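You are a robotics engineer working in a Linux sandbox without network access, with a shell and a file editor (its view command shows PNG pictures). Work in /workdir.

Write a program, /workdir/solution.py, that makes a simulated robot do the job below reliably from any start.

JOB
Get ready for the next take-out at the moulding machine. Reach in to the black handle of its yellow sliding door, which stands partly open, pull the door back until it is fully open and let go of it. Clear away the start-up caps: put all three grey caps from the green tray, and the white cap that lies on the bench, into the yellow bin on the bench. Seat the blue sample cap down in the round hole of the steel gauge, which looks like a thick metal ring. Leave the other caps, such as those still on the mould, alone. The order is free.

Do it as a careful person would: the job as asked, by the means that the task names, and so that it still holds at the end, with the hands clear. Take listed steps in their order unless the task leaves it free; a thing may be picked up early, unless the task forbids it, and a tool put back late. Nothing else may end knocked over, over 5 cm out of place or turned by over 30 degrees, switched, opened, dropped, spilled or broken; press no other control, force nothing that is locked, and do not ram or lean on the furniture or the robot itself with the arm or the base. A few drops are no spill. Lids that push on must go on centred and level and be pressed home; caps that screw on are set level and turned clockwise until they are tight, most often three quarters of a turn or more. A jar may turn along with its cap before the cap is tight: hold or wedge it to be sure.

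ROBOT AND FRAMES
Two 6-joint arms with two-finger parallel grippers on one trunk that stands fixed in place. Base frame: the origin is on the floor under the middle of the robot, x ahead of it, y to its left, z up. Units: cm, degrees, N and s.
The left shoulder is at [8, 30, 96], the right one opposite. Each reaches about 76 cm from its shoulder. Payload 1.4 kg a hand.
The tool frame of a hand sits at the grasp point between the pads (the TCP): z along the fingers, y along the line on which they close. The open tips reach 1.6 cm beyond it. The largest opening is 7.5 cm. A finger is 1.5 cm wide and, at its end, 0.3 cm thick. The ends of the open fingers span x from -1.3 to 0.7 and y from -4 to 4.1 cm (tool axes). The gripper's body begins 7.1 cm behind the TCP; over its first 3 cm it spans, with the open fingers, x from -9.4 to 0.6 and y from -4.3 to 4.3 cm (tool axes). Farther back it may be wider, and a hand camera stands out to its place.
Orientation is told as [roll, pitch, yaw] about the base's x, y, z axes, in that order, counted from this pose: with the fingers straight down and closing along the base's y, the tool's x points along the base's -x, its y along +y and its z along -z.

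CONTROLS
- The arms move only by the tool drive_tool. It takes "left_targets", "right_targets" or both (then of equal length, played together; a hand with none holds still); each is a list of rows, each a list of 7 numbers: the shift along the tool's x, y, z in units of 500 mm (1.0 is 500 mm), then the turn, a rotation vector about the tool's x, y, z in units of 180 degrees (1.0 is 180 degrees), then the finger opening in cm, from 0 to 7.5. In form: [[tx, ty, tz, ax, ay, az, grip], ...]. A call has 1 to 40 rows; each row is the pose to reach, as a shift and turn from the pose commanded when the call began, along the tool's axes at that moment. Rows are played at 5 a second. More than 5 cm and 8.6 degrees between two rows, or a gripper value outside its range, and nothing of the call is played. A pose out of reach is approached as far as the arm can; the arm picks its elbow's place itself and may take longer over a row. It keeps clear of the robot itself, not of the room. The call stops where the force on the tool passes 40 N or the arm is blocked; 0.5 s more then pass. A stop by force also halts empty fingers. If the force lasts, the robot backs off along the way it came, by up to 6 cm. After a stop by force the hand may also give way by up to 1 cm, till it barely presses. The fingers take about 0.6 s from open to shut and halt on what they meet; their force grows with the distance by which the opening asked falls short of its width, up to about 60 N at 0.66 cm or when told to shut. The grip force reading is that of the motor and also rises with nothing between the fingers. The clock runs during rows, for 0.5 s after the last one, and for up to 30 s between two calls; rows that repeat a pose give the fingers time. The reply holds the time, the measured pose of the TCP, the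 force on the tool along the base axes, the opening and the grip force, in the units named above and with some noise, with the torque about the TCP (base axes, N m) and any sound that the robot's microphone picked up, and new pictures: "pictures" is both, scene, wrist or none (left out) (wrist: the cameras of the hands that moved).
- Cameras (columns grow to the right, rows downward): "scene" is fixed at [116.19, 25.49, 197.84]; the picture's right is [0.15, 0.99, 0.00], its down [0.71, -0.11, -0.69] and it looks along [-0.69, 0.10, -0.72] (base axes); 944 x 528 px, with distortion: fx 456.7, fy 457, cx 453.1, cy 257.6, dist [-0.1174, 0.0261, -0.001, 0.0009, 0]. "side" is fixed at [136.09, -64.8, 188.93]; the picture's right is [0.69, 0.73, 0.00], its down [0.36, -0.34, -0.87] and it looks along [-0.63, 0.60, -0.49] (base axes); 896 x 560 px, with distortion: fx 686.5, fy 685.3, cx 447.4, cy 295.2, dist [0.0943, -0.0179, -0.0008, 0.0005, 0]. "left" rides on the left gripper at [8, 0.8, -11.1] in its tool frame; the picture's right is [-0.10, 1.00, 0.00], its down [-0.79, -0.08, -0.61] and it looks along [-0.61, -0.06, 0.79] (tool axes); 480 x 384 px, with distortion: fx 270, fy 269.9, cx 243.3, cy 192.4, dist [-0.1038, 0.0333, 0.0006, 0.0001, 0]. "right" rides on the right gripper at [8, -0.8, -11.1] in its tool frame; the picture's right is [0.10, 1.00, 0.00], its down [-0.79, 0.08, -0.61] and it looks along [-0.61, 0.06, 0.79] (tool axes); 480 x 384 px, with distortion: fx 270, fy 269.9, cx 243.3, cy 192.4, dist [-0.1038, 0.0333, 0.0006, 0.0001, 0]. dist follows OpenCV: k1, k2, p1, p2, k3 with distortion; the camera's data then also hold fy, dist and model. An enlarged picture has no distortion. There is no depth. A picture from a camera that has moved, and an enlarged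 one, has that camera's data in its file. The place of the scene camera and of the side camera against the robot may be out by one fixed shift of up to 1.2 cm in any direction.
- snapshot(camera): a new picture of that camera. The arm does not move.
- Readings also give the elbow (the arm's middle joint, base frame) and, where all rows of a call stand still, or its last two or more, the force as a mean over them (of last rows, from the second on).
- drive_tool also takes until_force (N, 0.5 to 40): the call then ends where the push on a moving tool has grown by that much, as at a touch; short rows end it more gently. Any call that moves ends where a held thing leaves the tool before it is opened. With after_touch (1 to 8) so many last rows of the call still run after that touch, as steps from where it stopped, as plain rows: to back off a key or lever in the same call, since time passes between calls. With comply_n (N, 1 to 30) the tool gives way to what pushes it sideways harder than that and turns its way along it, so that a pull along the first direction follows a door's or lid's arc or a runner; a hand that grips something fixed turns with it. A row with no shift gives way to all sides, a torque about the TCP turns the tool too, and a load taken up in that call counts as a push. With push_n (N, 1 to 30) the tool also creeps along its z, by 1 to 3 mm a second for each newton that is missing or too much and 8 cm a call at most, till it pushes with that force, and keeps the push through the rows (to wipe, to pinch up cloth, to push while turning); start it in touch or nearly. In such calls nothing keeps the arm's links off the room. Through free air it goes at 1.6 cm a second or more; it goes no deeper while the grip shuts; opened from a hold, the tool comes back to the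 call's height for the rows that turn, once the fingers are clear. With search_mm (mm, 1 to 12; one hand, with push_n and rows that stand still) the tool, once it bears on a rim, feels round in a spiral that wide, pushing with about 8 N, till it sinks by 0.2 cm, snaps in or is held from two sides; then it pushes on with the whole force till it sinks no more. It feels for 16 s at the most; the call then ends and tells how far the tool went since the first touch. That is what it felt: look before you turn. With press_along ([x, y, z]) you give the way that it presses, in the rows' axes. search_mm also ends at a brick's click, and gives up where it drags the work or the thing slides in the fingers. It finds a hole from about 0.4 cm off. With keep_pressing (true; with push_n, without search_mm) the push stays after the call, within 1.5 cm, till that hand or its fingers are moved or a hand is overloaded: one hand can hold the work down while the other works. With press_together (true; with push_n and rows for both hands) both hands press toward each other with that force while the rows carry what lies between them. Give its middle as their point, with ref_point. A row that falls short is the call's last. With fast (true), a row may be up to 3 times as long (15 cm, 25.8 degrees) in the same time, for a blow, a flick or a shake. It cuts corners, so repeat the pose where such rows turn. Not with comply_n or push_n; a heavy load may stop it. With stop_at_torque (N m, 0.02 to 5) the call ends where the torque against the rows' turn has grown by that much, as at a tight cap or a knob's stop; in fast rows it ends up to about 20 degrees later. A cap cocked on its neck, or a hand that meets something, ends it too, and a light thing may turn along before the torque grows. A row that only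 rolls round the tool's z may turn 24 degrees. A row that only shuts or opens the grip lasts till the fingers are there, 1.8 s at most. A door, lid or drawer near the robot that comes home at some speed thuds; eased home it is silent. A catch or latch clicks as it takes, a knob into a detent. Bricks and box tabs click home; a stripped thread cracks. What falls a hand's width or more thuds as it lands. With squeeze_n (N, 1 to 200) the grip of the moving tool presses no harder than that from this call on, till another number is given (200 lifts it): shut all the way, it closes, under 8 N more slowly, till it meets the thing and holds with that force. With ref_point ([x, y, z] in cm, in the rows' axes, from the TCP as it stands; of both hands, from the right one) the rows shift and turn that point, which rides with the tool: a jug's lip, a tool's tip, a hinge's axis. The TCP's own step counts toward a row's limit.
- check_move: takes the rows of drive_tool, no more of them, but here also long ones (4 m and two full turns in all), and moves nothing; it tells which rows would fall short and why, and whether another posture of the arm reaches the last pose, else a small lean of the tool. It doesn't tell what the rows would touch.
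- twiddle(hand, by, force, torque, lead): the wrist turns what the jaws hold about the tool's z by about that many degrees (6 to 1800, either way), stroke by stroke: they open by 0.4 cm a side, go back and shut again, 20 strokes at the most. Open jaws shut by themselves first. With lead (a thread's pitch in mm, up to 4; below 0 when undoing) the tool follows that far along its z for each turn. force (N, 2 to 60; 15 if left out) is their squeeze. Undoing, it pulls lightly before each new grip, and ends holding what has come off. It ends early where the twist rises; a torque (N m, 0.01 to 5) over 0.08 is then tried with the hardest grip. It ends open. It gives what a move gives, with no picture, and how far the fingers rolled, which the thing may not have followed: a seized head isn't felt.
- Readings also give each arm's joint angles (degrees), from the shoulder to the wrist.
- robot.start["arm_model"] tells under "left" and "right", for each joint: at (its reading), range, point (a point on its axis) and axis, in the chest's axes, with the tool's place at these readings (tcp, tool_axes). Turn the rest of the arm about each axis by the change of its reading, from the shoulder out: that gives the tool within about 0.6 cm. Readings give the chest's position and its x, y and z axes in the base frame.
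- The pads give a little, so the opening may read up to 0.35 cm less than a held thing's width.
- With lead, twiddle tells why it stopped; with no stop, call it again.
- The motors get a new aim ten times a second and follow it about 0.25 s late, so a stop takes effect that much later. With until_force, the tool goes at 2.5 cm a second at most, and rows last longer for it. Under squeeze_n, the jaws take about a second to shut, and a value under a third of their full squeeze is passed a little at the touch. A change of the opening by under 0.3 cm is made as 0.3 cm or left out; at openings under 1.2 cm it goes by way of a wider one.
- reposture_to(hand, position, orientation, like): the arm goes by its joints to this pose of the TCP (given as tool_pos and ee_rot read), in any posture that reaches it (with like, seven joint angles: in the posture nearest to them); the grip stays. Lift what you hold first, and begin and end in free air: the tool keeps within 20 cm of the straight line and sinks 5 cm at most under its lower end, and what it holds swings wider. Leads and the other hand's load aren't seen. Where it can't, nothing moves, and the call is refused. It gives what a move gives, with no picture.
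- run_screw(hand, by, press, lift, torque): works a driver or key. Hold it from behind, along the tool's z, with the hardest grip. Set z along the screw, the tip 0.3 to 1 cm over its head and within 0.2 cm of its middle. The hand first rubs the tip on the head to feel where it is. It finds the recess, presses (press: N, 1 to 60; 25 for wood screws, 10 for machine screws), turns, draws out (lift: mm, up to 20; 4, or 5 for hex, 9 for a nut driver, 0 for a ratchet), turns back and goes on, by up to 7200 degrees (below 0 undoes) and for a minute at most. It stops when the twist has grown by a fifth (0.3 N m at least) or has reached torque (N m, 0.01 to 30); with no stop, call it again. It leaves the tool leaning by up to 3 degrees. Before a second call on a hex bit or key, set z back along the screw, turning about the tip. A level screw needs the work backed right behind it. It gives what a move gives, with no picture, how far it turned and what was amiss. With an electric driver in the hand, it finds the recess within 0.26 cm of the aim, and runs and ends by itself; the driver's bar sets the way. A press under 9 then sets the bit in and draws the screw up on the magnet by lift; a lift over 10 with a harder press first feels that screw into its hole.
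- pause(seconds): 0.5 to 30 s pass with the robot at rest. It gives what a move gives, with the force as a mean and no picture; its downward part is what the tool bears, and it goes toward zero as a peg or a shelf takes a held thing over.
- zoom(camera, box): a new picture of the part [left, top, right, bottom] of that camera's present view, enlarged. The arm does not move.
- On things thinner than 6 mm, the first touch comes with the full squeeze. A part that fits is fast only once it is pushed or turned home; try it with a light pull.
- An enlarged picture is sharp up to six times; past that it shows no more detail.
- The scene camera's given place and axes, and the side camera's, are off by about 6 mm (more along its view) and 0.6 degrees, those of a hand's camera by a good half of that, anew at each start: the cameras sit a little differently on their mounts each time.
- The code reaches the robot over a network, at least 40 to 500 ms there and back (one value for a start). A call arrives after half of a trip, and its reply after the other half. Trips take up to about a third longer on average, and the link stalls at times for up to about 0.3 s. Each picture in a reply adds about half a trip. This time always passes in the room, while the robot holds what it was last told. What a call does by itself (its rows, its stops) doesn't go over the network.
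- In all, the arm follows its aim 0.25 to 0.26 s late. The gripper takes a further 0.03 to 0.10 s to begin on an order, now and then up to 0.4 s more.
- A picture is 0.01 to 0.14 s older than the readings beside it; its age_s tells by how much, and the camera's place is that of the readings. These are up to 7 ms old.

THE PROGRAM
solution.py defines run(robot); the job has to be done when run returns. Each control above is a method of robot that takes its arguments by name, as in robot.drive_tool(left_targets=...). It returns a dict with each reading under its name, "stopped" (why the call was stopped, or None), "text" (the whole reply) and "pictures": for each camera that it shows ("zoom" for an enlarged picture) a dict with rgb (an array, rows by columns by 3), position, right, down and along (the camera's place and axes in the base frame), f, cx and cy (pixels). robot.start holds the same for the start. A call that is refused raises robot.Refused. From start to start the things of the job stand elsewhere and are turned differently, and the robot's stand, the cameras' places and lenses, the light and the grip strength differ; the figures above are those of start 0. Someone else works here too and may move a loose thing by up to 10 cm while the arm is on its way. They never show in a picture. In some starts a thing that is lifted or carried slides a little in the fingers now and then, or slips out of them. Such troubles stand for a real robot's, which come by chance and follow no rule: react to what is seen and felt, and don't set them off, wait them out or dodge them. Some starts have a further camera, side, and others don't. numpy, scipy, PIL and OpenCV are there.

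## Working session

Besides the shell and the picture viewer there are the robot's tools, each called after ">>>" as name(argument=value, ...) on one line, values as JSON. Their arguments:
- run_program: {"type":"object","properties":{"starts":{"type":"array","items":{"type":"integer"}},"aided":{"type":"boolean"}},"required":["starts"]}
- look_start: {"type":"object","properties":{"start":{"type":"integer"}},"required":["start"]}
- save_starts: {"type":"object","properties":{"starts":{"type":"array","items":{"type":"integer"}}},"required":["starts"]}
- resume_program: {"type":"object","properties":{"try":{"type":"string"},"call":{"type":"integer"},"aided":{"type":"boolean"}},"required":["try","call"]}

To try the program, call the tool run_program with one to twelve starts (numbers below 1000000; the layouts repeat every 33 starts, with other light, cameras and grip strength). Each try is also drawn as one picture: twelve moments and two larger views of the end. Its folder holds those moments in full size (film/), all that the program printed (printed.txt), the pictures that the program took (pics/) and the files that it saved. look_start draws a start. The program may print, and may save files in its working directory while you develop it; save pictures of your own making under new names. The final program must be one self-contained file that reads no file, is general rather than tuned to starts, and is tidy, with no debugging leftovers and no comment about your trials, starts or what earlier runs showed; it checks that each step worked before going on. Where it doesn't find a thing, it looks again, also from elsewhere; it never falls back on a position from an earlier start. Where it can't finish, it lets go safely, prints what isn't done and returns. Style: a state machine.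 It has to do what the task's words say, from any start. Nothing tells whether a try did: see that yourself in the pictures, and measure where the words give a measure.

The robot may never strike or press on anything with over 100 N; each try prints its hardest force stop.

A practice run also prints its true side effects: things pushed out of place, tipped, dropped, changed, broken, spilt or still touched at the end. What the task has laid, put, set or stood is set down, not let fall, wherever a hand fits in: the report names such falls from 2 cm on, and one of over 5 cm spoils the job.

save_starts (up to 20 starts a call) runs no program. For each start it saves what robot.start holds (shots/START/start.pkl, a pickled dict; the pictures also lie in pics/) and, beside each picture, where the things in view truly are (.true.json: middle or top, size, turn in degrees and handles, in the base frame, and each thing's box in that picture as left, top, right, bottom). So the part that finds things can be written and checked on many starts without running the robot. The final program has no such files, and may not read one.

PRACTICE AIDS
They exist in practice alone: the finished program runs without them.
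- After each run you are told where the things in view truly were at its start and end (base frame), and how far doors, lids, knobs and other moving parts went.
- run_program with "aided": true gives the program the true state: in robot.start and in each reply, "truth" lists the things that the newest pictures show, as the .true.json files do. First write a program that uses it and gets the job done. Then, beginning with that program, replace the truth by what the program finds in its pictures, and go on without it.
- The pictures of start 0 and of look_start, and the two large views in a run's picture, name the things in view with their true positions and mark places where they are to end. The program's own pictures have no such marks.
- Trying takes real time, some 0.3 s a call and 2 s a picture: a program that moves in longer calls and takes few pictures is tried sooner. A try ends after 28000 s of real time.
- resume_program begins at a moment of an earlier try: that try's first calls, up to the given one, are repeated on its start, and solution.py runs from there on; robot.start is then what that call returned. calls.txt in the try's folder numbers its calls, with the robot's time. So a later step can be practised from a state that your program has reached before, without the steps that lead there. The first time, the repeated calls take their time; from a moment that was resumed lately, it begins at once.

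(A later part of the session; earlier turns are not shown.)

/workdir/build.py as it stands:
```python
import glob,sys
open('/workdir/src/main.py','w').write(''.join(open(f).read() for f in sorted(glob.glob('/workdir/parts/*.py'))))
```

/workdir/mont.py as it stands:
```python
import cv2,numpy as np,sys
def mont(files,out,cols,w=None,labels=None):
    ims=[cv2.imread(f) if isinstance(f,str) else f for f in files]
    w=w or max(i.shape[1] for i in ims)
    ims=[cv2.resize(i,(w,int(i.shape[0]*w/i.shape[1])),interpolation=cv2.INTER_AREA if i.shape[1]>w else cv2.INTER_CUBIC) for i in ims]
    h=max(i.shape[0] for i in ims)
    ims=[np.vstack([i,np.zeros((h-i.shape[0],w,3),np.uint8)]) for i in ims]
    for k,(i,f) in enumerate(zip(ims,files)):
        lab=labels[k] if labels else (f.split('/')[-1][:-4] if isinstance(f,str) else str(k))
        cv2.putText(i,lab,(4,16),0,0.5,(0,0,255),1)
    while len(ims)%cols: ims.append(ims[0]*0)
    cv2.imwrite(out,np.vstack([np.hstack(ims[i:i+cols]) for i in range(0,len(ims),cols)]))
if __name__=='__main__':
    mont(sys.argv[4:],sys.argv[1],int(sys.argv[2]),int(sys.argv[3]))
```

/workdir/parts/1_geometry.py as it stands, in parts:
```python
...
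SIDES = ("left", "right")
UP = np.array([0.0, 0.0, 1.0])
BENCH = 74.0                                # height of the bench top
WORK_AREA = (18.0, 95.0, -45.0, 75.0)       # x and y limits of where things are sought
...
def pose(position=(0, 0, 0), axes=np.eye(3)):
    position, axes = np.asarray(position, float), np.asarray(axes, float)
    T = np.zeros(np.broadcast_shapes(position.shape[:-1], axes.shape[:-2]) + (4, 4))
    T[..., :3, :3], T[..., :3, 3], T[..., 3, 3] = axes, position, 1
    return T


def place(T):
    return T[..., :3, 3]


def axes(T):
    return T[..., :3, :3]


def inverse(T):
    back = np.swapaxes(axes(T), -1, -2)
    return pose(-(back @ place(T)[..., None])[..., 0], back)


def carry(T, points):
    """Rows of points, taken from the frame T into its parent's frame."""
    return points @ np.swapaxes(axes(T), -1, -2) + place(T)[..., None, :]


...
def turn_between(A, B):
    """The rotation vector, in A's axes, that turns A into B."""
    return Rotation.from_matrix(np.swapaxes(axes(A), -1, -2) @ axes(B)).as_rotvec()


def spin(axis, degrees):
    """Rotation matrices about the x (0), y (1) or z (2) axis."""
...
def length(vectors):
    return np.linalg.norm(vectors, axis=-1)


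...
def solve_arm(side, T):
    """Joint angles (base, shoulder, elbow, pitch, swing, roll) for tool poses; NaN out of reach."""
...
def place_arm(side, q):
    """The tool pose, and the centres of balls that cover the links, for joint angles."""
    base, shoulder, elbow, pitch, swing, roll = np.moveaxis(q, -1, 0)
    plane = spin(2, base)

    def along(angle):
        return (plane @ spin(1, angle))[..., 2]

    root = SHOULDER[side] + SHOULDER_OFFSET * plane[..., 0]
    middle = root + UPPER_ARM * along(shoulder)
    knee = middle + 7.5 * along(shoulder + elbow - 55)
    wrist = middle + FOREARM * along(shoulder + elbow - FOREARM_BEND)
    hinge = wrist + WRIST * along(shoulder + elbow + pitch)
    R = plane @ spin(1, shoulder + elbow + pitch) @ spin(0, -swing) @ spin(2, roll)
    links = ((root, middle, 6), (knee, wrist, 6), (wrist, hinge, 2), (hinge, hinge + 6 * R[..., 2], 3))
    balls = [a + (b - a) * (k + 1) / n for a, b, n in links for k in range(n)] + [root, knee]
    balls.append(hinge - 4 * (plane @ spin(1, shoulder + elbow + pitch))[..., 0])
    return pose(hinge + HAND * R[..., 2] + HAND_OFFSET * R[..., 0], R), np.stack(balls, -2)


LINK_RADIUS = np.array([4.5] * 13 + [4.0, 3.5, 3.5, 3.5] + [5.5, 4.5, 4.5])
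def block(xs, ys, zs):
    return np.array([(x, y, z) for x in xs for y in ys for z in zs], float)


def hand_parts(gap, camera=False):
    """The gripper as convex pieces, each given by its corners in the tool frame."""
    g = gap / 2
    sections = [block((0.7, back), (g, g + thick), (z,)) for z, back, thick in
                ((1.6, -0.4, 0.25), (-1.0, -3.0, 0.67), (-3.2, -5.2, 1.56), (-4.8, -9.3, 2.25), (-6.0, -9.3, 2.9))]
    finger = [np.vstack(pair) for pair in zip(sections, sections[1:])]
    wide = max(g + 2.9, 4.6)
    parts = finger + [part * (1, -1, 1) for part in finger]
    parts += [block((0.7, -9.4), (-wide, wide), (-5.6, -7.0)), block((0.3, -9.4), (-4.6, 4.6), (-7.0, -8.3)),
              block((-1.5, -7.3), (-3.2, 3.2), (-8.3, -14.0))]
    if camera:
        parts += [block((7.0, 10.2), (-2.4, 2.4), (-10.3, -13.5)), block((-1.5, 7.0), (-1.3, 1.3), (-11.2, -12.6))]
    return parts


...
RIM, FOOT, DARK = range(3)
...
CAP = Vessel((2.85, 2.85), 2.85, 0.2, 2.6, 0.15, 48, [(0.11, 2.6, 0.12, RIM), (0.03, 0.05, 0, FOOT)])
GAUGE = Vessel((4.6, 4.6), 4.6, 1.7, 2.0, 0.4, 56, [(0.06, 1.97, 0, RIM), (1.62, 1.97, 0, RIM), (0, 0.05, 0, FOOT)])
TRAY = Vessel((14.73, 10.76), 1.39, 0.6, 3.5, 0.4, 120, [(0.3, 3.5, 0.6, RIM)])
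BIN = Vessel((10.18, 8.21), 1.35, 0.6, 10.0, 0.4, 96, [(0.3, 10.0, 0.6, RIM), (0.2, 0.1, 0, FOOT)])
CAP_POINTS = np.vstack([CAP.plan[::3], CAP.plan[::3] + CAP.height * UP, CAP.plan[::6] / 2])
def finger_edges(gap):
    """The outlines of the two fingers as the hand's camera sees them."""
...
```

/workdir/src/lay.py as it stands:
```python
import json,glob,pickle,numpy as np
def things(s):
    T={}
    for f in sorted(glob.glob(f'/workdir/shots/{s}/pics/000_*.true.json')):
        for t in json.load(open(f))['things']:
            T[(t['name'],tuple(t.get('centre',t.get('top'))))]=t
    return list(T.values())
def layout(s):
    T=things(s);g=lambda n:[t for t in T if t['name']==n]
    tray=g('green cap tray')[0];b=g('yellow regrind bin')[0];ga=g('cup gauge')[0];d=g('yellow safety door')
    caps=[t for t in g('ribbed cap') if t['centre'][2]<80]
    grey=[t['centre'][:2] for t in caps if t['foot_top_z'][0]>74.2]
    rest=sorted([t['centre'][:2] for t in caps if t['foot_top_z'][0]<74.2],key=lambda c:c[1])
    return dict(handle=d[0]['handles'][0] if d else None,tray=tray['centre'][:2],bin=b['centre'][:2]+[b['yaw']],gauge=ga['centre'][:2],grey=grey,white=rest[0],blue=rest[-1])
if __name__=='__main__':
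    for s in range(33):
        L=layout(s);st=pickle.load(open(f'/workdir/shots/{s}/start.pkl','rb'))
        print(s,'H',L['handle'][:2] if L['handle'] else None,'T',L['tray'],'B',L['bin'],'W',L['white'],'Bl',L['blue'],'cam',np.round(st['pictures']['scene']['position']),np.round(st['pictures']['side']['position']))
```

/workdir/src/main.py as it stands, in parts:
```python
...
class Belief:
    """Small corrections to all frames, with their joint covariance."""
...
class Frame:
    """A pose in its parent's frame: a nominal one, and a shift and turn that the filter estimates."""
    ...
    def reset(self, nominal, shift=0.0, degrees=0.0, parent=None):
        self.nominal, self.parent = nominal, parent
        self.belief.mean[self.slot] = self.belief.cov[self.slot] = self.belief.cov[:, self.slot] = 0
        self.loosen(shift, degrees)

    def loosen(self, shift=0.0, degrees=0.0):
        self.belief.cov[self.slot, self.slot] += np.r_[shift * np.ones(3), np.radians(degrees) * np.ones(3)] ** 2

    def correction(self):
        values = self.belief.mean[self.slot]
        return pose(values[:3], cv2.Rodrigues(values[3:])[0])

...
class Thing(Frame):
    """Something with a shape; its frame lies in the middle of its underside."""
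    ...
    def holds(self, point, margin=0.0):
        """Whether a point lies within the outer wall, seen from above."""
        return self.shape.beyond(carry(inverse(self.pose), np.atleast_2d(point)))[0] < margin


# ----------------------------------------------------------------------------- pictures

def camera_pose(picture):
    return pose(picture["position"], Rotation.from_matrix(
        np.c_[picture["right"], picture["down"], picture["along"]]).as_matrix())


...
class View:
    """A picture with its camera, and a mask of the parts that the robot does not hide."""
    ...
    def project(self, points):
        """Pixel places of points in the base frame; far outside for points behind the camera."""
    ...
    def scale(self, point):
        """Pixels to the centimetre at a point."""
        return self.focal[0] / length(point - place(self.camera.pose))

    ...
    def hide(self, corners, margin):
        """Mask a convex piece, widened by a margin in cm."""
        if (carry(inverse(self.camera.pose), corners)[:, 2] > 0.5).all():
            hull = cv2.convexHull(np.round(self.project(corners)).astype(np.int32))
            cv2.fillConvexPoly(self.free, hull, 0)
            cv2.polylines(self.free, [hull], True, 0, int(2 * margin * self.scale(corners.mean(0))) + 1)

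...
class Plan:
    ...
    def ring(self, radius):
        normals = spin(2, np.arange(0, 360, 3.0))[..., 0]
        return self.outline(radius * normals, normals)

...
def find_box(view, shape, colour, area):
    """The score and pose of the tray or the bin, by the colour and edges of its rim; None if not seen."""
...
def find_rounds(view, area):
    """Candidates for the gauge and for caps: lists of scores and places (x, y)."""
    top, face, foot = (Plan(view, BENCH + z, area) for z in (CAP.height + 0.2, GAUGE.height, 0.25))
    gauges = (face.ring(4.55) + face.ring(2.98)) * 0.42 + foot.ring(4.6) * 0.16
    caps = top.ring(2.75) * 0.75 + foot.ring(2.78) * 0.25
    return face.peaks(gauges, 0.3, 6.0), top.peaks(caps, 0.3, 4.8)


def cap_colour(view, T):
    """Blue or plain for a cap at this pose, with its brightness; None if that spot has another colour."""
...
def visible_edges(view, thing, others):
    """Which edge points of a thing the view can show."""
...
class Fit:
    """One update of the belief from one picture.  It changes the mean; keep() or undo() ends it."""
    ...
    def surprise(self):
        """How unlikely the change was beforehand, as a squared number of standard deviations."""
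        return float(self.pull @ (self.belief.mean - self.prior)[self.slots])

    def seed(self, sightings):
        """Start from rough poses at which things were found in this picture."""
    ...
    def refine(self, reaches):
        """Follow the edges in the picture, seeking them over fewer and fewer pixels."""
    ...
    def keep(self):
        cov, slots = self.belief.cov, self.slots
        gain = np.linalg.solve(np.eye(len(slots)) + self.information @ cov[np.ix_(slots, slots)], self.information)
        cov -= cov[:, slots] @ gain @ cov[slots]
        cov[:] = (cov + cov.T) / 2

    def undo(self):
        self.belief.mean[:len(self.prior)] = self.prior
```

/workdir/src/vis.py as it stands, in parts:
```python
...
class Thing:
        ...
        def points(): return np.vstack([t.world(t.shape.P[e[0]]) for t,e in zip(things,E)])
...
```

View /workdir/v/a.png

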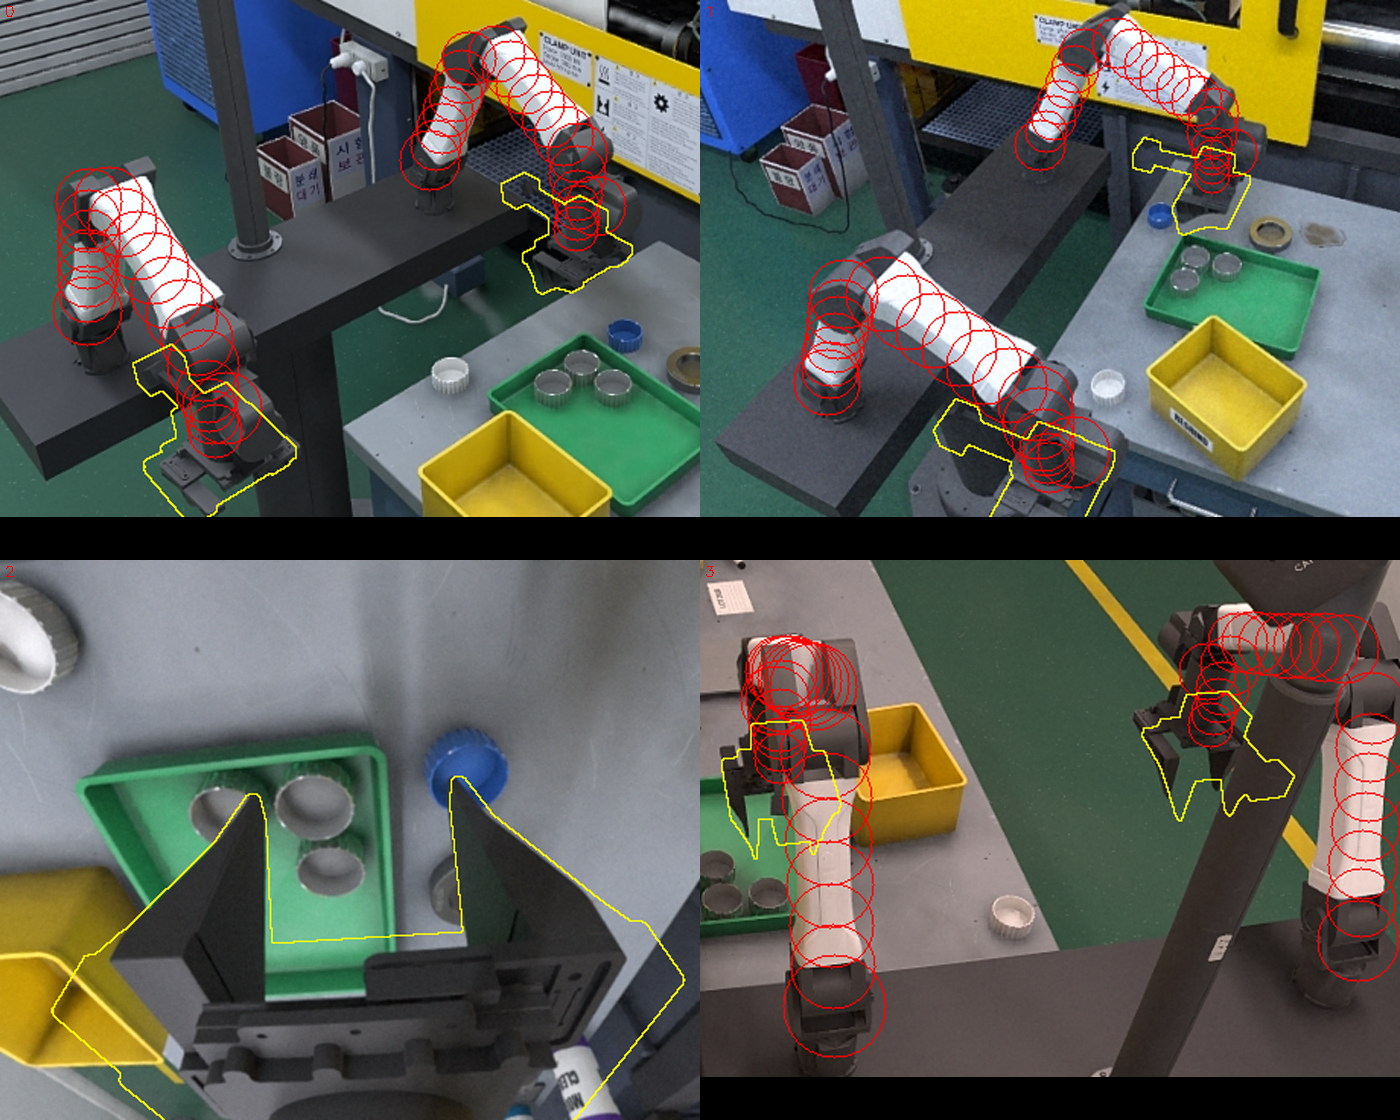

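```bash
cd /workdir/parts; python3 - <<'E'
s=open('1_geometry.py').read()
s=s.replace("(-6.0, -9.3, 2.9))]","(-6.0, -9.3, 2.4))]").replace("wide = max(g + 2.9, 4.6)","wide = max(g + 2.4, 4.6)").replace("hinge - 4 * (plane","hinge - 5 * (plane")
open('1_geometry.py','w').write(s)
E
cat > 4_scene.py <<'E'


# ----------------------------------------------------------------------------- what is where

GOOD_FIT = 0.36
BALL = np.vstack([np.eye(3), -np.eye(3), block((-0.6, 0.6), (-0.6, 0.6), (-0.6, 0.6))])


class Scene:
    """The things on the bench and the true poses of hands and cameras, as the pictures show them."""

    def __init__(self, start, arms):
        self.belief, self.arms, self.things, self.door = Belief(), arms, [], None
        self.hands = {side: Frame(self.belief, arms[side].pose, 0.25, 2.0) for side in SIDES}
        self.last_look = {side: arms[side].pose for side in SIDES}
        self.cameras = {}
        for name, picture in start["pictures"].items():
            if name in SIDES:
                mount = inverse(arms[name].pose) @ camera_pose(picture)
                self.cameras[name] = Frame(self.belief, mount, 0.3, 0.35, parent=self.hands[name])
            else:
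                self.cameras[name] = Frame(self.belief, camera_pose(picture), 0.9, 0.5)
        self.trial = Thing(self.belief, "trial", CAP, pose())
        self.calibrated = set()

    def all(self, kind):
        return [thing for thing in self.things if thing.kind == kind and not thing.lost]

    def one(self, kind):
        return next(iter(self.all(kind)), None)

    def standing(self):
        """The things that are not in a hand."""
        return [thing for thing in self.things if not thing.lost and thing.kind != "held"]

    def floor_at(self, point):
        """The height at which a cap stands at this place."""
        under = [thing for thing in self.all("tray") + self.all("bin") + self.all("gauge")
                 if thing.holds(point, -thing.shape.wall - 1.0)]
        return BENCH + (under[0].shape.floor if under else 0.0)

    def hand(self, side):
        """Where a hand truly is."""
        return self.arms[side].pose @ self.hands[side].correction()

    def reading_for(self, side, T):
        """What a hand's pose reads when it truly is at T."""
        return T @ inverse(self.hands[side].correction())

    def view(self, name, picture):
        """Wrap a new picture and mask the robot in it."""
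        for side in SIDES:
            self.hands[side].nominal = self.arms[side].pose
        view = View(picture, self.cameras[name])
        if name in SIDES:
            self.hands[name].nominal = camera_pose(picture) @ inverse(self.cameras[name].nominal)
            self.drift(name)
            if name not in self.calibrated and "dist" in picture:
                self.calibrate(name, view)
        for side in SIDES:
            T, own = self.hands[side].pose, side == name
            for part in hand_parts(self.arms[side].gap, camera=not own):
                view.hide(carry(T, part), 0.2 if own else 1.5)
            if not own:
                for centre, radius in zip(place_arm(side, self.arms[side].joints)[1], LINK_RADIUS):
                    view.hide(centre + radius * BALL, 1.0)
        return view

    def drift(self, side):
        """A hand's error changes with its posture: let the estimate fade with the way since the last look."""
        before, now = self.last_look[side], self.hands[side].nominal
        way = length(place(now) - place(before)) + 40 * length(turn_between(before, now)) + 1
        kept, slot, belief = np.exp(-way / np.repeat((90.0, 600.0), 3)), self.hands[side].slot, self.belief
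        belief.mean[slot] *= kept
        belief.cov[slot] *= kept[:, None]
        belief.cov[:, slot] *= kept
        self.hands[side].loosen(0.3 * np.sqrt(1 - kept[:3] ** 2), 2.0 * np.sqrt(1 - kept[3:] ** 2))
        self.last_look[side] = now

    def calibrate(self, side, view):
        """Find how the camera sits on the hand, from the outlines of the fingers."""
        self.trial.shape = finger_edges(self.arms[side].gap)
        self.trial.reset(pose(), parent=self.hands[side])
        fit = Fit(view, [self.trial]).refine((18, 14, 10, 7, 5, 3, 3))
        if fit.quality[self.trial] > 0.45:
            fit.keep()
            self.calibrated.add(side)
        else:
            fit.undo()

    def observe(self, view, focus=None):
        """Update everything from a view.  The place of the thing in focus is taken from this view alone."""
        eye = view.camera.pose
        area = np.array(WORK_AREA)
        if view.camera.parent:
            reach = min(45.0, 3.2 * (eye[2, 3] - BENCH))
            area = np.clip(np.repeat(place(eye)[:2], 2) + reach * np.array([-1, 1, -1, 1]),
                           np.repeat(area[0::2], 2), np.repeat(area[1::2], 2))
        if self.door:
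            area[3] = min(area[3], self.door.wall + 1)
        for thing in self.things:
            thing.seen = False
        if focus:
            focus.loosen((0.7, 0.7, 0), (0, 0, 0 if focus.shape.round else 2))
        self.observe_boxes(view, area)
        if min(area[1] - area[0], area[3] - area[2]) > 10:
            self.observe_rounds(view, area)

    def observe_boxes(self, view, area):
        sightings = {}
        for kind, shape, colour in (("tray", TRAY, "green"), ("bin", BIN, "yellow")):
            if view.camera.pose[2, 3] > BENCH + shape.height + 14:
                found = find_box(view, shape, colour, area)
                T = self.confirm(view, shape, found[1], 0.3 if self.one(kind) else 0.5) if found else None
                if T is not None:
                    thing = next((thing for thing in self.things if thing.kind == kind), None) or self.add(kind, shape, T)
                    sightings[thing] = T if axes(T)[:, 0] @ axes(thing.pose)[:, 0] > 0 else T @ pose(axes=spin(2, 180))
        self.absorb(view, sightings, self.all("tray") + self.all("bin"))

    def observe_rounds(self, view, area):
        for cap in self.all("held"):
            view.hide(carry(cap.pose, CAP_POINTS), 0.5)
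        gauges, caps = find_rounds(view, area)
        sightings, boxes, gauge = {}, self.all("tray") + self.all("bin"), None
        for _, xy in gauges[:3]:
            T = pose((*xy, BENCH))
            if not any(box.holds(place(T), 2.0) for box in boxes) and (T := self.confirm(view, GAUGE, T, 0.5)) is not None:
                gauge = next((thing for thing in self.things if thing.kind == "gauge"), None) or self.add("gauge", GAUGE, T)
                sightings[gauge] = T
                break
        found = []
        for _, xy in caps:
            T = pose((*xy, self.floor_at((*xy, BENCH))))
            colour, brightness = cap_colour(view, T)
            rings = [place(sightings[gauge])] if gauge else [thing.place for thing in self.all("gauge")]
            if colour is None or any(box.holds(place(T), 1.5) for box in self.all("bin")) or (
                    colour == "plain" and any(length(ring[:2] - xy) < 4.5 for ring in rings)):
                continue
            if (T := self.confirm(view, CAP, T, 0.5)) is not None:
                found.append((colour, brightness, T))
        self.pair_caps(view, found, sightings)
        self.absorb(view, sightings, self.all("gauge") + self.all("plain") + self.all("blue"))

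    def pair_caps(self, view, found, sightings):
        """Tell which known cap each find is: the one at its place, else one that has left its place, else a new one."""
        for limit in (2.8, 99.0):
            while True:
                pairs = [(length(cap.place - place(T)), k, n) for k, (colour, _, T) in enumerate(found)
                         for n, cap in enumerate(self.things) if cap.kind == colour and cap not in sightings
                         and (limit < 3 or cap.lost or self.in_plain_sight(view, cap))]
                if not pairs or min(pairs)[0] > limit:
                    break
                _, k, n = min(pairs)
                sightings[self.things[n]] = found.pop(k)[2]
        for colour, brightness, T in found:
            sightings[self.add(colour, CAP, T)] = T

    def add(self, kind, shape, T):
        thing = Thing(self.belief, kind, shape, T)
        self.things.append(thing)
        self.put(thing, T, 3.0)
        return thing

    def put(self, thing, T, spread):
        """Forget where a thing was: it stands level at about this pose."""
        heading = 0.0 if thing.shape.round else np.degrees(np.arctan2(T[1, 0], T[0, 0]))
        height = self.floor_at(place(T)) if thing.shape is CAP else BENCH
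        thing.reset(pose((T[0, 3], T[1, 3], height), spin(2, heading)),
                    (spread, spread, 0.05), (0, 0, 0 if thing.shape.round else 3 * spread))
        thing.lost = False

    def in_plain_sight(self, view, thing):
        """Whether this view would surely show the thing at its place."""
        sight = place(view.camera.pose) - thing.place - thing.shape.height * UP
        rim = visible_edges(view, thing, self.standing())[thing.shape.kinds == RIM]
        return sight[2] > 0.35 * length(sight) and rim.mean() > (0.75 if thing.shape.round else 0.45)

    def confirm(self, view, shape, T, least_share):
        """Fit a shape to the edges near a rough pose.  Gives the pose at which it appears, or None."""
        sight = place(view.camera.pose) - place(T) - shape.height * UP
        if sight[2] < 0.27 * length(sight):
            return None
        self.trial.shape = shape
        self.trial.reset(T, (1.0, 1.0, 0.15), (0, 0, 0 if shape.round else 3))
        reach = float(np.clip((0.35 if shape.round else 0.8) * view.scale(place(T)), 3, 12))
        others = [thing for thing in self.standing() if thing.shape is not shape and thing.shape.height >= shape.height]
        fit = Fit(view, [self.trial], others).refine(np.geomspace(reach, 2, 4))
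        seen = inverse(view.camera.pose) @ self.trial.pose
        fit.undo()
        good = fit.quality[self.trial] > GOOD_FIT + 0.06 and fit.share[self.trial] > least_share
        return view.camera.pose @ seen if good else None

    def absorb(self, view, sightings, expected):
        """Fit the sighted things, and the others expected in view, all together with the camera."""
        fresh = set()
        for thing, T in sightings.items():
            fit = Fit(view, [thing]).seed({thing: T})
            moved = thing.lost or fit.surprise() > 16
            fit.undo()
            if moved:
                self.put(thing, T, 3.0)
                fresh.add(thing)
        things = list(sightings) + [thing for thing in expected if thing not in sightings]
        while things:
            fit = Fit(view, things, self.standing())
            seeds = {thing: T for thing, T in sightings.items() if thing in things}
            fit = fit.seed(seeds).refine((6, 4, 3, 2, 2)) if seeds else fit.refine((14, 10, 7, 5, 3, 2, 2))
            poor = [thing for thing in things if fit.quality[thing] < GOOD_FIT or fit.share[thing] < 0.2]
            if not any(fit.share[thing] for thing in poor):
                fit.keep()
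                things = [thing for thing in things if thing not in poor]
                break
            fit.undo()
            for thing in poor:
                if thing in sightings and thing not in fresh:
                    self.put(thing, sightings[thing], 3.0)
                    fresh.add(thing)
                else:
                    things.remove(thing)
        for thing in things:
            thing.seen = True
        for thing in expected:
            if not thing.seen and thing not in sightings and self.in_plain_sight(view, thing):
                thing.lost = True
E
cd /workdir; python3 build.py; cat > src/off.py <<'E'
import sys,pickle,time,types; sys.path.insert(0,'/workdir/src')
import numpy as np,cv2,main,kin
from main import *
from lay import layout
from mont import mont
np.set_printoptions(precision=2,suppress=True,linewidth=170,sign=' ')
def fake(r,h):
    T=pose(*kin.pose(r,h));return types.SimpleNamespace(pose=T,gap=r[h+'_finger_gap'],joints=solve_arm(h,T))
def draw(view,sc,k=1):
    im=cv2.resize((view.image*(0.6+0.4*view.free[...,None])).astype(np.uint8)[...,::-1],None,fx=k,fy=k,interpolation=cv2.INTER_CUBIC)
    for t in sc.things:
        ok=visible_edges(view,t,sc.standing())
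        col=(255,0,255) if t.lost else (0,0,255) if t.seen else (0,200,255)
        if ok.any():
          for u in (view.project(carry(t.pose,t.shape.points[ok]))+.5)*k-.5: cv2.circle(im,tuple((u*8).astype(int).tolist()),8,col,-1,cv2.LINE_AA,3)
    return im
def errors(sc,L):
    true={'tray':[L['tray']],'bin':[L['bin'][:2]],'gauge':[L['gauge']],'blue':[L['blue']],'plain':L['grey']+[L['white']]}
    out=[];E=[]
    for k,P in true.items():
        got=[t.place[:2] for t in sc.all(k)]
        for p in P:
            e=min([g-p for g in got],key=np.linalg.norm,default=np.array([99,99.]))
            if length(e)>3.5: out.append('MISS '+k)
            else:E.append(e)
        out+=['FALSE %s %s'%(k,g) for g in got if min(length(g-np.array(P)))>3.5]
    E=np.array(E) if E else np.zeros((1,2))
    return out,E.mean(0),length(E-E.mean(0)).max()
E
cat > t.py <<'E'
import sys; sys.path.insert(0,'src')
from off import *
for s in map(int,sys.argv[1:]):
    st=pickle.load(open(f'shots/{s}/start.pkl','rb'));L=layout(s%33);t0=time.time()
    sc=Scene(st,{h:fake(st,h) for h in SIDES});ims=[];line=''
    for cam in ('scene','side','left','right'):
        v=sc.view(cam,st['pictures'][cam]);sc.observe(v);ims.append(draw(v,sc));line+=' '+''.join(t.kind[:2] if t.seen else '!!' if t.lost else '..' for t in sc.things)
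    print(s,*errors(sc,L),len(sc.calibrated),line,'%.1fs'%(time.time()-t0))
mont(ims,'v/a.png',2,800)
E
python3 t.py $(seq 0 32)
```

```text
0 ['FALSE plain [ 69.86  48.79]', 'FALSE plain [ 16.32  21.45]', 'FALSE plain [ 34.78 -33.42]'] [ 0.14  0.02] 0.2913662402835645 2  trbigablplplplplpl trbigablplplplplplpl trbigablplplplpl.... ..bi................pl 12.6s
1 ['MISS bin', 'FALSE bin [64.68 -9.09]', 'FALSE plain [ 18.36  59.74]', 'FALSE plain [ 45.95 -34.82]', 'FALSE plain [ 57.95  71.27]', 'FALSE plain [ 34.49 -32.49]'] [ 0.51 -0.15] 0.4375768265758117 2  trbigablplplplplpl trbigablplplplpl..plpl trbigablpl..plpl...... ..bi......pl......pl..pl 13.8s
2 ['FALSE plain [ 91.08  49.65]', 'FALSE plain [ 70.17  34.98]', 'FALSE plain [ 20.44  59.8 ]', 'FALSE plain [ 33.76 -32.45]', 'FALSE plain [ 44.74 -34.07]'] [ 0.25 -0.1 ] 1.0965333722882058 2  trbigablplplplplplpl trbigablplplplplplplpl trbigabl..pl..pl...... ......................plpl 13.5s
3 ['FALSE plain [ 93.64  59.99]', 'FALSE plain [ 64.59  50.29]', 'FALSE plain [ 53.25 -21.55]', 'FALSE plain [ 89.96  72.25]', 'FALSE plain [ 46.99 -19.97]', 'FALSE plain [ 47.8  -14.55]'] [ 0.29  0.09] 0.3023976679257146 2  bigablplplplplplpl bigablpl..plplplpltrplpl biga......plplpl..tr.... bi......................plpl 13.6s
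4 ['FALSE plain [ 89.69  68.21]', 'FALSE plain [ 92.6   63.52]', 'FALSE plain [ 47.94 -14.08]'] [ 0.26 -0.61] 2.900036917367294 2  trbigablplplplpl trbigablplplplplplpl trbiga....plplpl.... ..bi................pl 13.0s
5 ['FALSE plain [ 94.28  61.22]', 'FALSE plain [ 94.07  54.12]', 'FALSE plain [ 93.51  12.71]', 'FALSE plain [ 64.92  45.9 ]'] [-0.26  0.06] 0.8436845566099184 2  trbigaplblplplplplplplpl trbigaplblplpl..pl....pl trbiga....plpl..pl...... ..bi.................... 10.9s
6 ['FALSE plain [ 18.7   59.44]'] [-0.46  0.01] 0.41309723927470027 2  trbigaplplplblplpl trbigaplplpl..plpl tr..gaplplplbl.... ..bi..........pl.. 10.9s
7 ['FALSE plain [ 94.27  68.61]', 'FALSE plain [ 92.76  61.5 ]', 'FALSE plain [ 93.59  20.88]', 'FALSE plain [ 60.09  53.85]'] [-0.   -0.19] 0.38400898146425666 2  trbigaplblplplplplpl trbigapl..plplplplplplpl trbigapl..plplpl......pl ..bi................pl.. 13.9s
8 ['FALSE plain [ 88.9   70.36]', 'FALSE plain [ 49.09 -14.58]', 'FALSE plain [ 94.08  59.06]'] [-0.02 -0.05] 0.37807960074834424 2  trbigaplblplplplplplpl trbigaplbl..plpl!!..pl trbiga..bl..plpl!!..pl ................pl.... 13.4s
9 ['FALSE plain [ 51.99  55.1 ]', 'FALSE plain [ 56.1  -36.26]', 'FALSE plain [ 45.55 -23.89]', 'FALSE plain [ 34.82 -33.45]', 'FALSE plain [ 50.02 -34.76]'] [-0.46 -0.02] 0.3317227379295319 2  trbigaplplplplblpl trbigaplplplplblplpl trbi..........blpl.. tr....plpl..pl......plplpl 14.6s
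10 ['FALSE plain [ 93.73  73.83]', 'FALSE plain [ 92.88  68.95]', 'FALSE plain [ 94.14  59.64]', 'FALSE plain [ 60.36  49.58]', 'FALSE plain [ 47.64 -14.01]'] [ 0.08  0.13] 0.29097124376154704 2  trbigablplplplpl trbigablplplplplplplpl trbiga..plplplpl....plpl ..bi....................pl 14.3s
11 ['FALSE plain [ 93.9   59.08]', 'FALSE plain [ 48.21 -14.25]', 'FALSE plain [ 93.74  16.87]', 'FALSE plain [ 45.45 -33.59]'] [-0.07 -0.07] 0.37015924028684954 2  trbigablplpl trbigablplplplplplpl trbigablplplpl......pl ..bi............pl....pl 13.1s
12 ['FALSE plain [ 71.91  48.98]', 'FALSE plain [ 34.28 -30.77]', 'FALSE plain [ 50.92 -13.92]'] [-0.18 -0.  ] 0.28240230583212933 2  trbigablplplplplpl trbigablplplplplpl trbi..blplplpl.... ..bi..............plpl 13.5s
13 ['FALSE plain [ 63.49 -25.07]', 'FALSE plain [ 89.22   7.09]', 'FALSE plain [ 27.41 -31.87]', 'FALSE plain [ 91.33  53.07]', 'FALSE plain [ 89.71  23.44]', 'FALSE plain [ 70.19  34.13]', 'FALSE plain [ 45.68 -34.03]', 'FALSE plain [ 60.42 -25.47]'] [ 0.21 -0.48] 0.6145997340555449 2  trbigaplplplplplplpl trbigaplplplplpl....plblplpl tr..ga..plplpl........bl.... ..bi........................plpl 13.8s
14 ['FALSE plain [ 29.92 -11.03]', 'FALSE plain [ 92.17   7.41]', 'FALSE plain [ 46.05 -33.78]'] [ 0.81  0.21] 0.4064769414604113 2  trbigaplplplblplpl trbigaplplpl..pl..pl trbiga..plplblpl.... ....................pl 14.0s
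15 ['FALSE plain [ 93.04  62.65]', 'FALSE plain [ 67.48 -15.56]', 'FALSE plain [ 19.7   70.88]', 'FALSE plain [ 33.54 -32.56]', 'FALSE plain [ 45.6  -18.28]'] [ 0.09  0.06] 0.3280883780641043 2  trbigablplplplplplpl trbigablplplplplplpl trbiga......plpl....pl ......................plpl 13.2s
16 ['FALSE plain [ 31.68 -14.79]', 'FALSE plain [23.75 -4.21]', 'FALSE plain [ 63.45  44.93]'] [ 0.12  0.08] 0.24939814278422442 2  trbigaplplplblpl trbigaplplplblplplplpl trbiga..plpl..pl...... ...................... 13.6s
17 ['MISS gauge', 'FALSE gauge [ 41.54 -13.47]', 'MISS plain', 'FALSE plain [ 44.71 -33.52]', 'FALSE plain [ 70.17  35.39]', 'FALSE plain [ 33.88 -32.27]'] [ 0.56  0.24] 0.6375895783511991 2  trbigaplblplplplplpl trbigaplblplplplpl!! tr..ga..blplplpl..!! ....gapl..........pl 12.6s
18 ['FALSE plain [ 92.68  64.71]', 'FALSE plain [ 93.08  69.58]', 'FALSE plain [ 92.96  59.3 ]', 'FALSE plain [ 64.64  44.54]', 'FALSE plain [ 33.3  -32.85]', 'FALSE plain [ 44.18 -33.97]'] [ 0.62 -0.48] 0.5576162397585431 2  trbigaplblplplplplplpl trbigaplblpl..pl....plpl tr..ga....pl..pl......pl ..bi....................plpl 12.7s
19 ['FALSE plain [ 88.92  64.82]', 'FALSE plain [ 65.89  51.09]', 'FALSE plain [ 89.8   39.39]', 'FALSE plain [ 84.67  61.57]', 'FALSE plain [ 19.33  68.74]', 'FALSE plain [ 33.03 -32.78]', 'FALSE plain [ 45.46 -21.27]', 'FALSE plain [ 46.61 -15.94]'] [ 1.41  0.49] 1.103511705601506 2  trbigablplplplplplplpl trbigablpl..plplplpl..plpl tr..ga..pl..plplpl........ ..bi......................plplpl 11.1s
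20 ['MISS gauge', 'FALSE gauge [ 43.93  50.33]', 'FALSE plain [ 92.99  68.34]', 'FALSE plain [ 51.35 -15.38]', 'FALSE plain [ 55.45  66.71]', 'FALSE plain [ 60.62  47.76]', 'FALSE plain [ 45.96 -33.72]'] [ 0.11 -0.42] 1.020832581269005 2  trbigaplblplplplplpl trbigaplblplplpl....pl trbi....blplplpl......pl ..bi....................pl 12.6s
21 ['FALSE plain [ 93.24  61.19]', 'FALSE plain [ 92.24  66.59]', 'FALSE plain [ 93.86  29.29]', 'FALSE plain [43.3  -6.01]', 'FALSE plain [ 60.13  49.38]'] [ 0.07  0.23] 0.3905197877655681 2  trbigablplplplplplplplpl trbigablplplplpl........ trbigabl..plplpl........pl ..bi..................pl.. 12.1s
22 ['FALSE plain [ 45.8  -20.17]', 'FALSE plain [ 63.08 -12.68]', 'FALSE plain [ 83.98  67.59]', 'FALSE plain [ 79.91 -15.01]'] [ 0.18  0.4 ] 0.4971374915953802 2  trbigablplplplplplplpl trbigabl!!plplplplplplpl trbiga..!!pl......pl..pl ........pl.............. 12.2s
23 ['FALSE plain [ 93.36  59.79]', 'FALSE plain [ 88.77  39.31]', 'FALSE plain [ 64.82  50.69]', 'FALSE plain [ 47.34 -14.11]'] [-0.06 -0.06] 0.2326790932502657 2  bigablplplplplplpl bigablplplplpl....trpl bigablplplplpl....tr.. ......................pl 14.1s
24 ['FALSE plain [ 92.74  69.06]', 'FALSE plain [ 93.9   59.38]', 'FALSE plain [ 46.3  -13.99]', 'FALSE plain [ 92.58  75.37]', 'FALSE plain [ 45.49 -19.35]'] [ 0.15 -0.33] 0.35360952490145175 2  trbigablplplplplplplpl trbigablplplplplplplplpl trbigablplplplpl........ ..bi................pl..pl 13.2s
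25 ['MISS bin', 'FALSE bin [ 45.23  61.75]', 'FALSE plain [ 29.24  48.  ]', 'FALSE plain [ 45.24 -24.14]', 'FALSE plain [ 34.85 -33.8 ]', 'FALSE plain [ 48.94 -35.21]'] [ 0.43 -0.42] 0.4189190059994615 2  trbigaplblplplplplplplpl trbigaplblplplpl!!plpl.. tr....pl....pl..!!....!! tr....pl..pl....pl..plpl 14.4s
26 ['FALSE plain [ 87.73  64.99]', 'FALSE plain [ 65.86  51.33]', 'FALSE plain [ 34.63 -32.54]', 'FALSE plain [ 45.27 -33.18]', 'FALSE plain [ 48.   -14.39]'] [ 0.35 -0.03] 0.26063354521002585 2  trbigaplplblplplpl trbigaplplblpl..plpl trbigaplpl..pl..pl.. ..bi................plplpl 11.7s
27 ['FALSE plain [ 91.31  68.04]', 'FALSE plain [ 94.61  53.23]', 'FALSE plain [ 64.62  43.01]', 'FALSE plain [ 71.64 -18.29]', 'FALSE plain [ 34.75 -32.78]', 'FALSE plain [ 46.48 -33.52]'] [ 0.09 -0.47] 0.4786987072738052 2  trbigaplblplplplplplplpl trbigaplblplplplplpl..pl tr..ga......plpl......pl ..bi....................plpl 13.5s
28 ['MISS gauge', 'FALSE gauge [ 48.2    2.33]', 'FALSE plain [ 22.1   23.23]', 'FALSE plain [ 49.83 -16.65]', 'FALSE plain [ 84.07  37.04]', 'FALSE plain [ 24.31  52.76]', 'FALSE plain [ 29.76  51.21]', 'FALSE plain [ 34.97 -31.95]'] [-0.17 -1.17] 0.9473577020614928 2  trbigablplplplplplplpl trbigablplplpl....pl..plplpl trbigablplplpl....pl......!! ....ga....................pl 14.4s
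29 ['MISS gauge', 'FALSE gauge [ 48.07 -15.16]', 'FALSE plain [ 79.83 -16.78]', 'FALSE plain [ 83.27  40.86]', 'FALSE plain [ 31.44  25.07]', 'FALSE plain [ 34.05 -32.08]', 'FALSE plain [ 45.95 -33.86]'] [-0.77  0.58] 0.2503086240220249 2  trbigaplplblplplplpl trbigaplplblplpl..pl ..bi................pl tr..gapl....pl........plpl 12.0s
30 ['FALSE plain [ 92.33  67.77]', 'FALSE plain [ 93.58  61.13]', 'FALSE plain [ 33.66 -31.3 ]'] [-0.11 -0.01] 0.24495202834210442 2  trbigablplplplplpl trbigablplplplplplplplpl trbiga..plplplpl........ ..bi................!!pl 10.8s
31 ['FALSE plain [ 93.28  59.67]', 'FALSE plain [ 34.04 -31.32]', 'FALSE plain [ 45.25 -31.56]', 'FALSE plain [ 47.3  -13.97]'] [-0.26  0.08] 0.28533638657570864 2  trbigablplplplpl trbigablplpl..plpl trbigablplplplpl.. ..bi..............plplpl 12.7s
32 ['FALSE plain [77.25 -9.01]', 'FALSE plain [ 26.75 -22.81]', 'FALSE plain [ 68.59  47.17]', 'FALSE plain [ 34.47 -32.55]'] [-0.06 -0.2 ] 0.35742309649919574 2  trbigaplblplplplplplpl trbigaplblplplpl....plpl trbi..plblplplpl........ ..bi..................pl 14.3s
```

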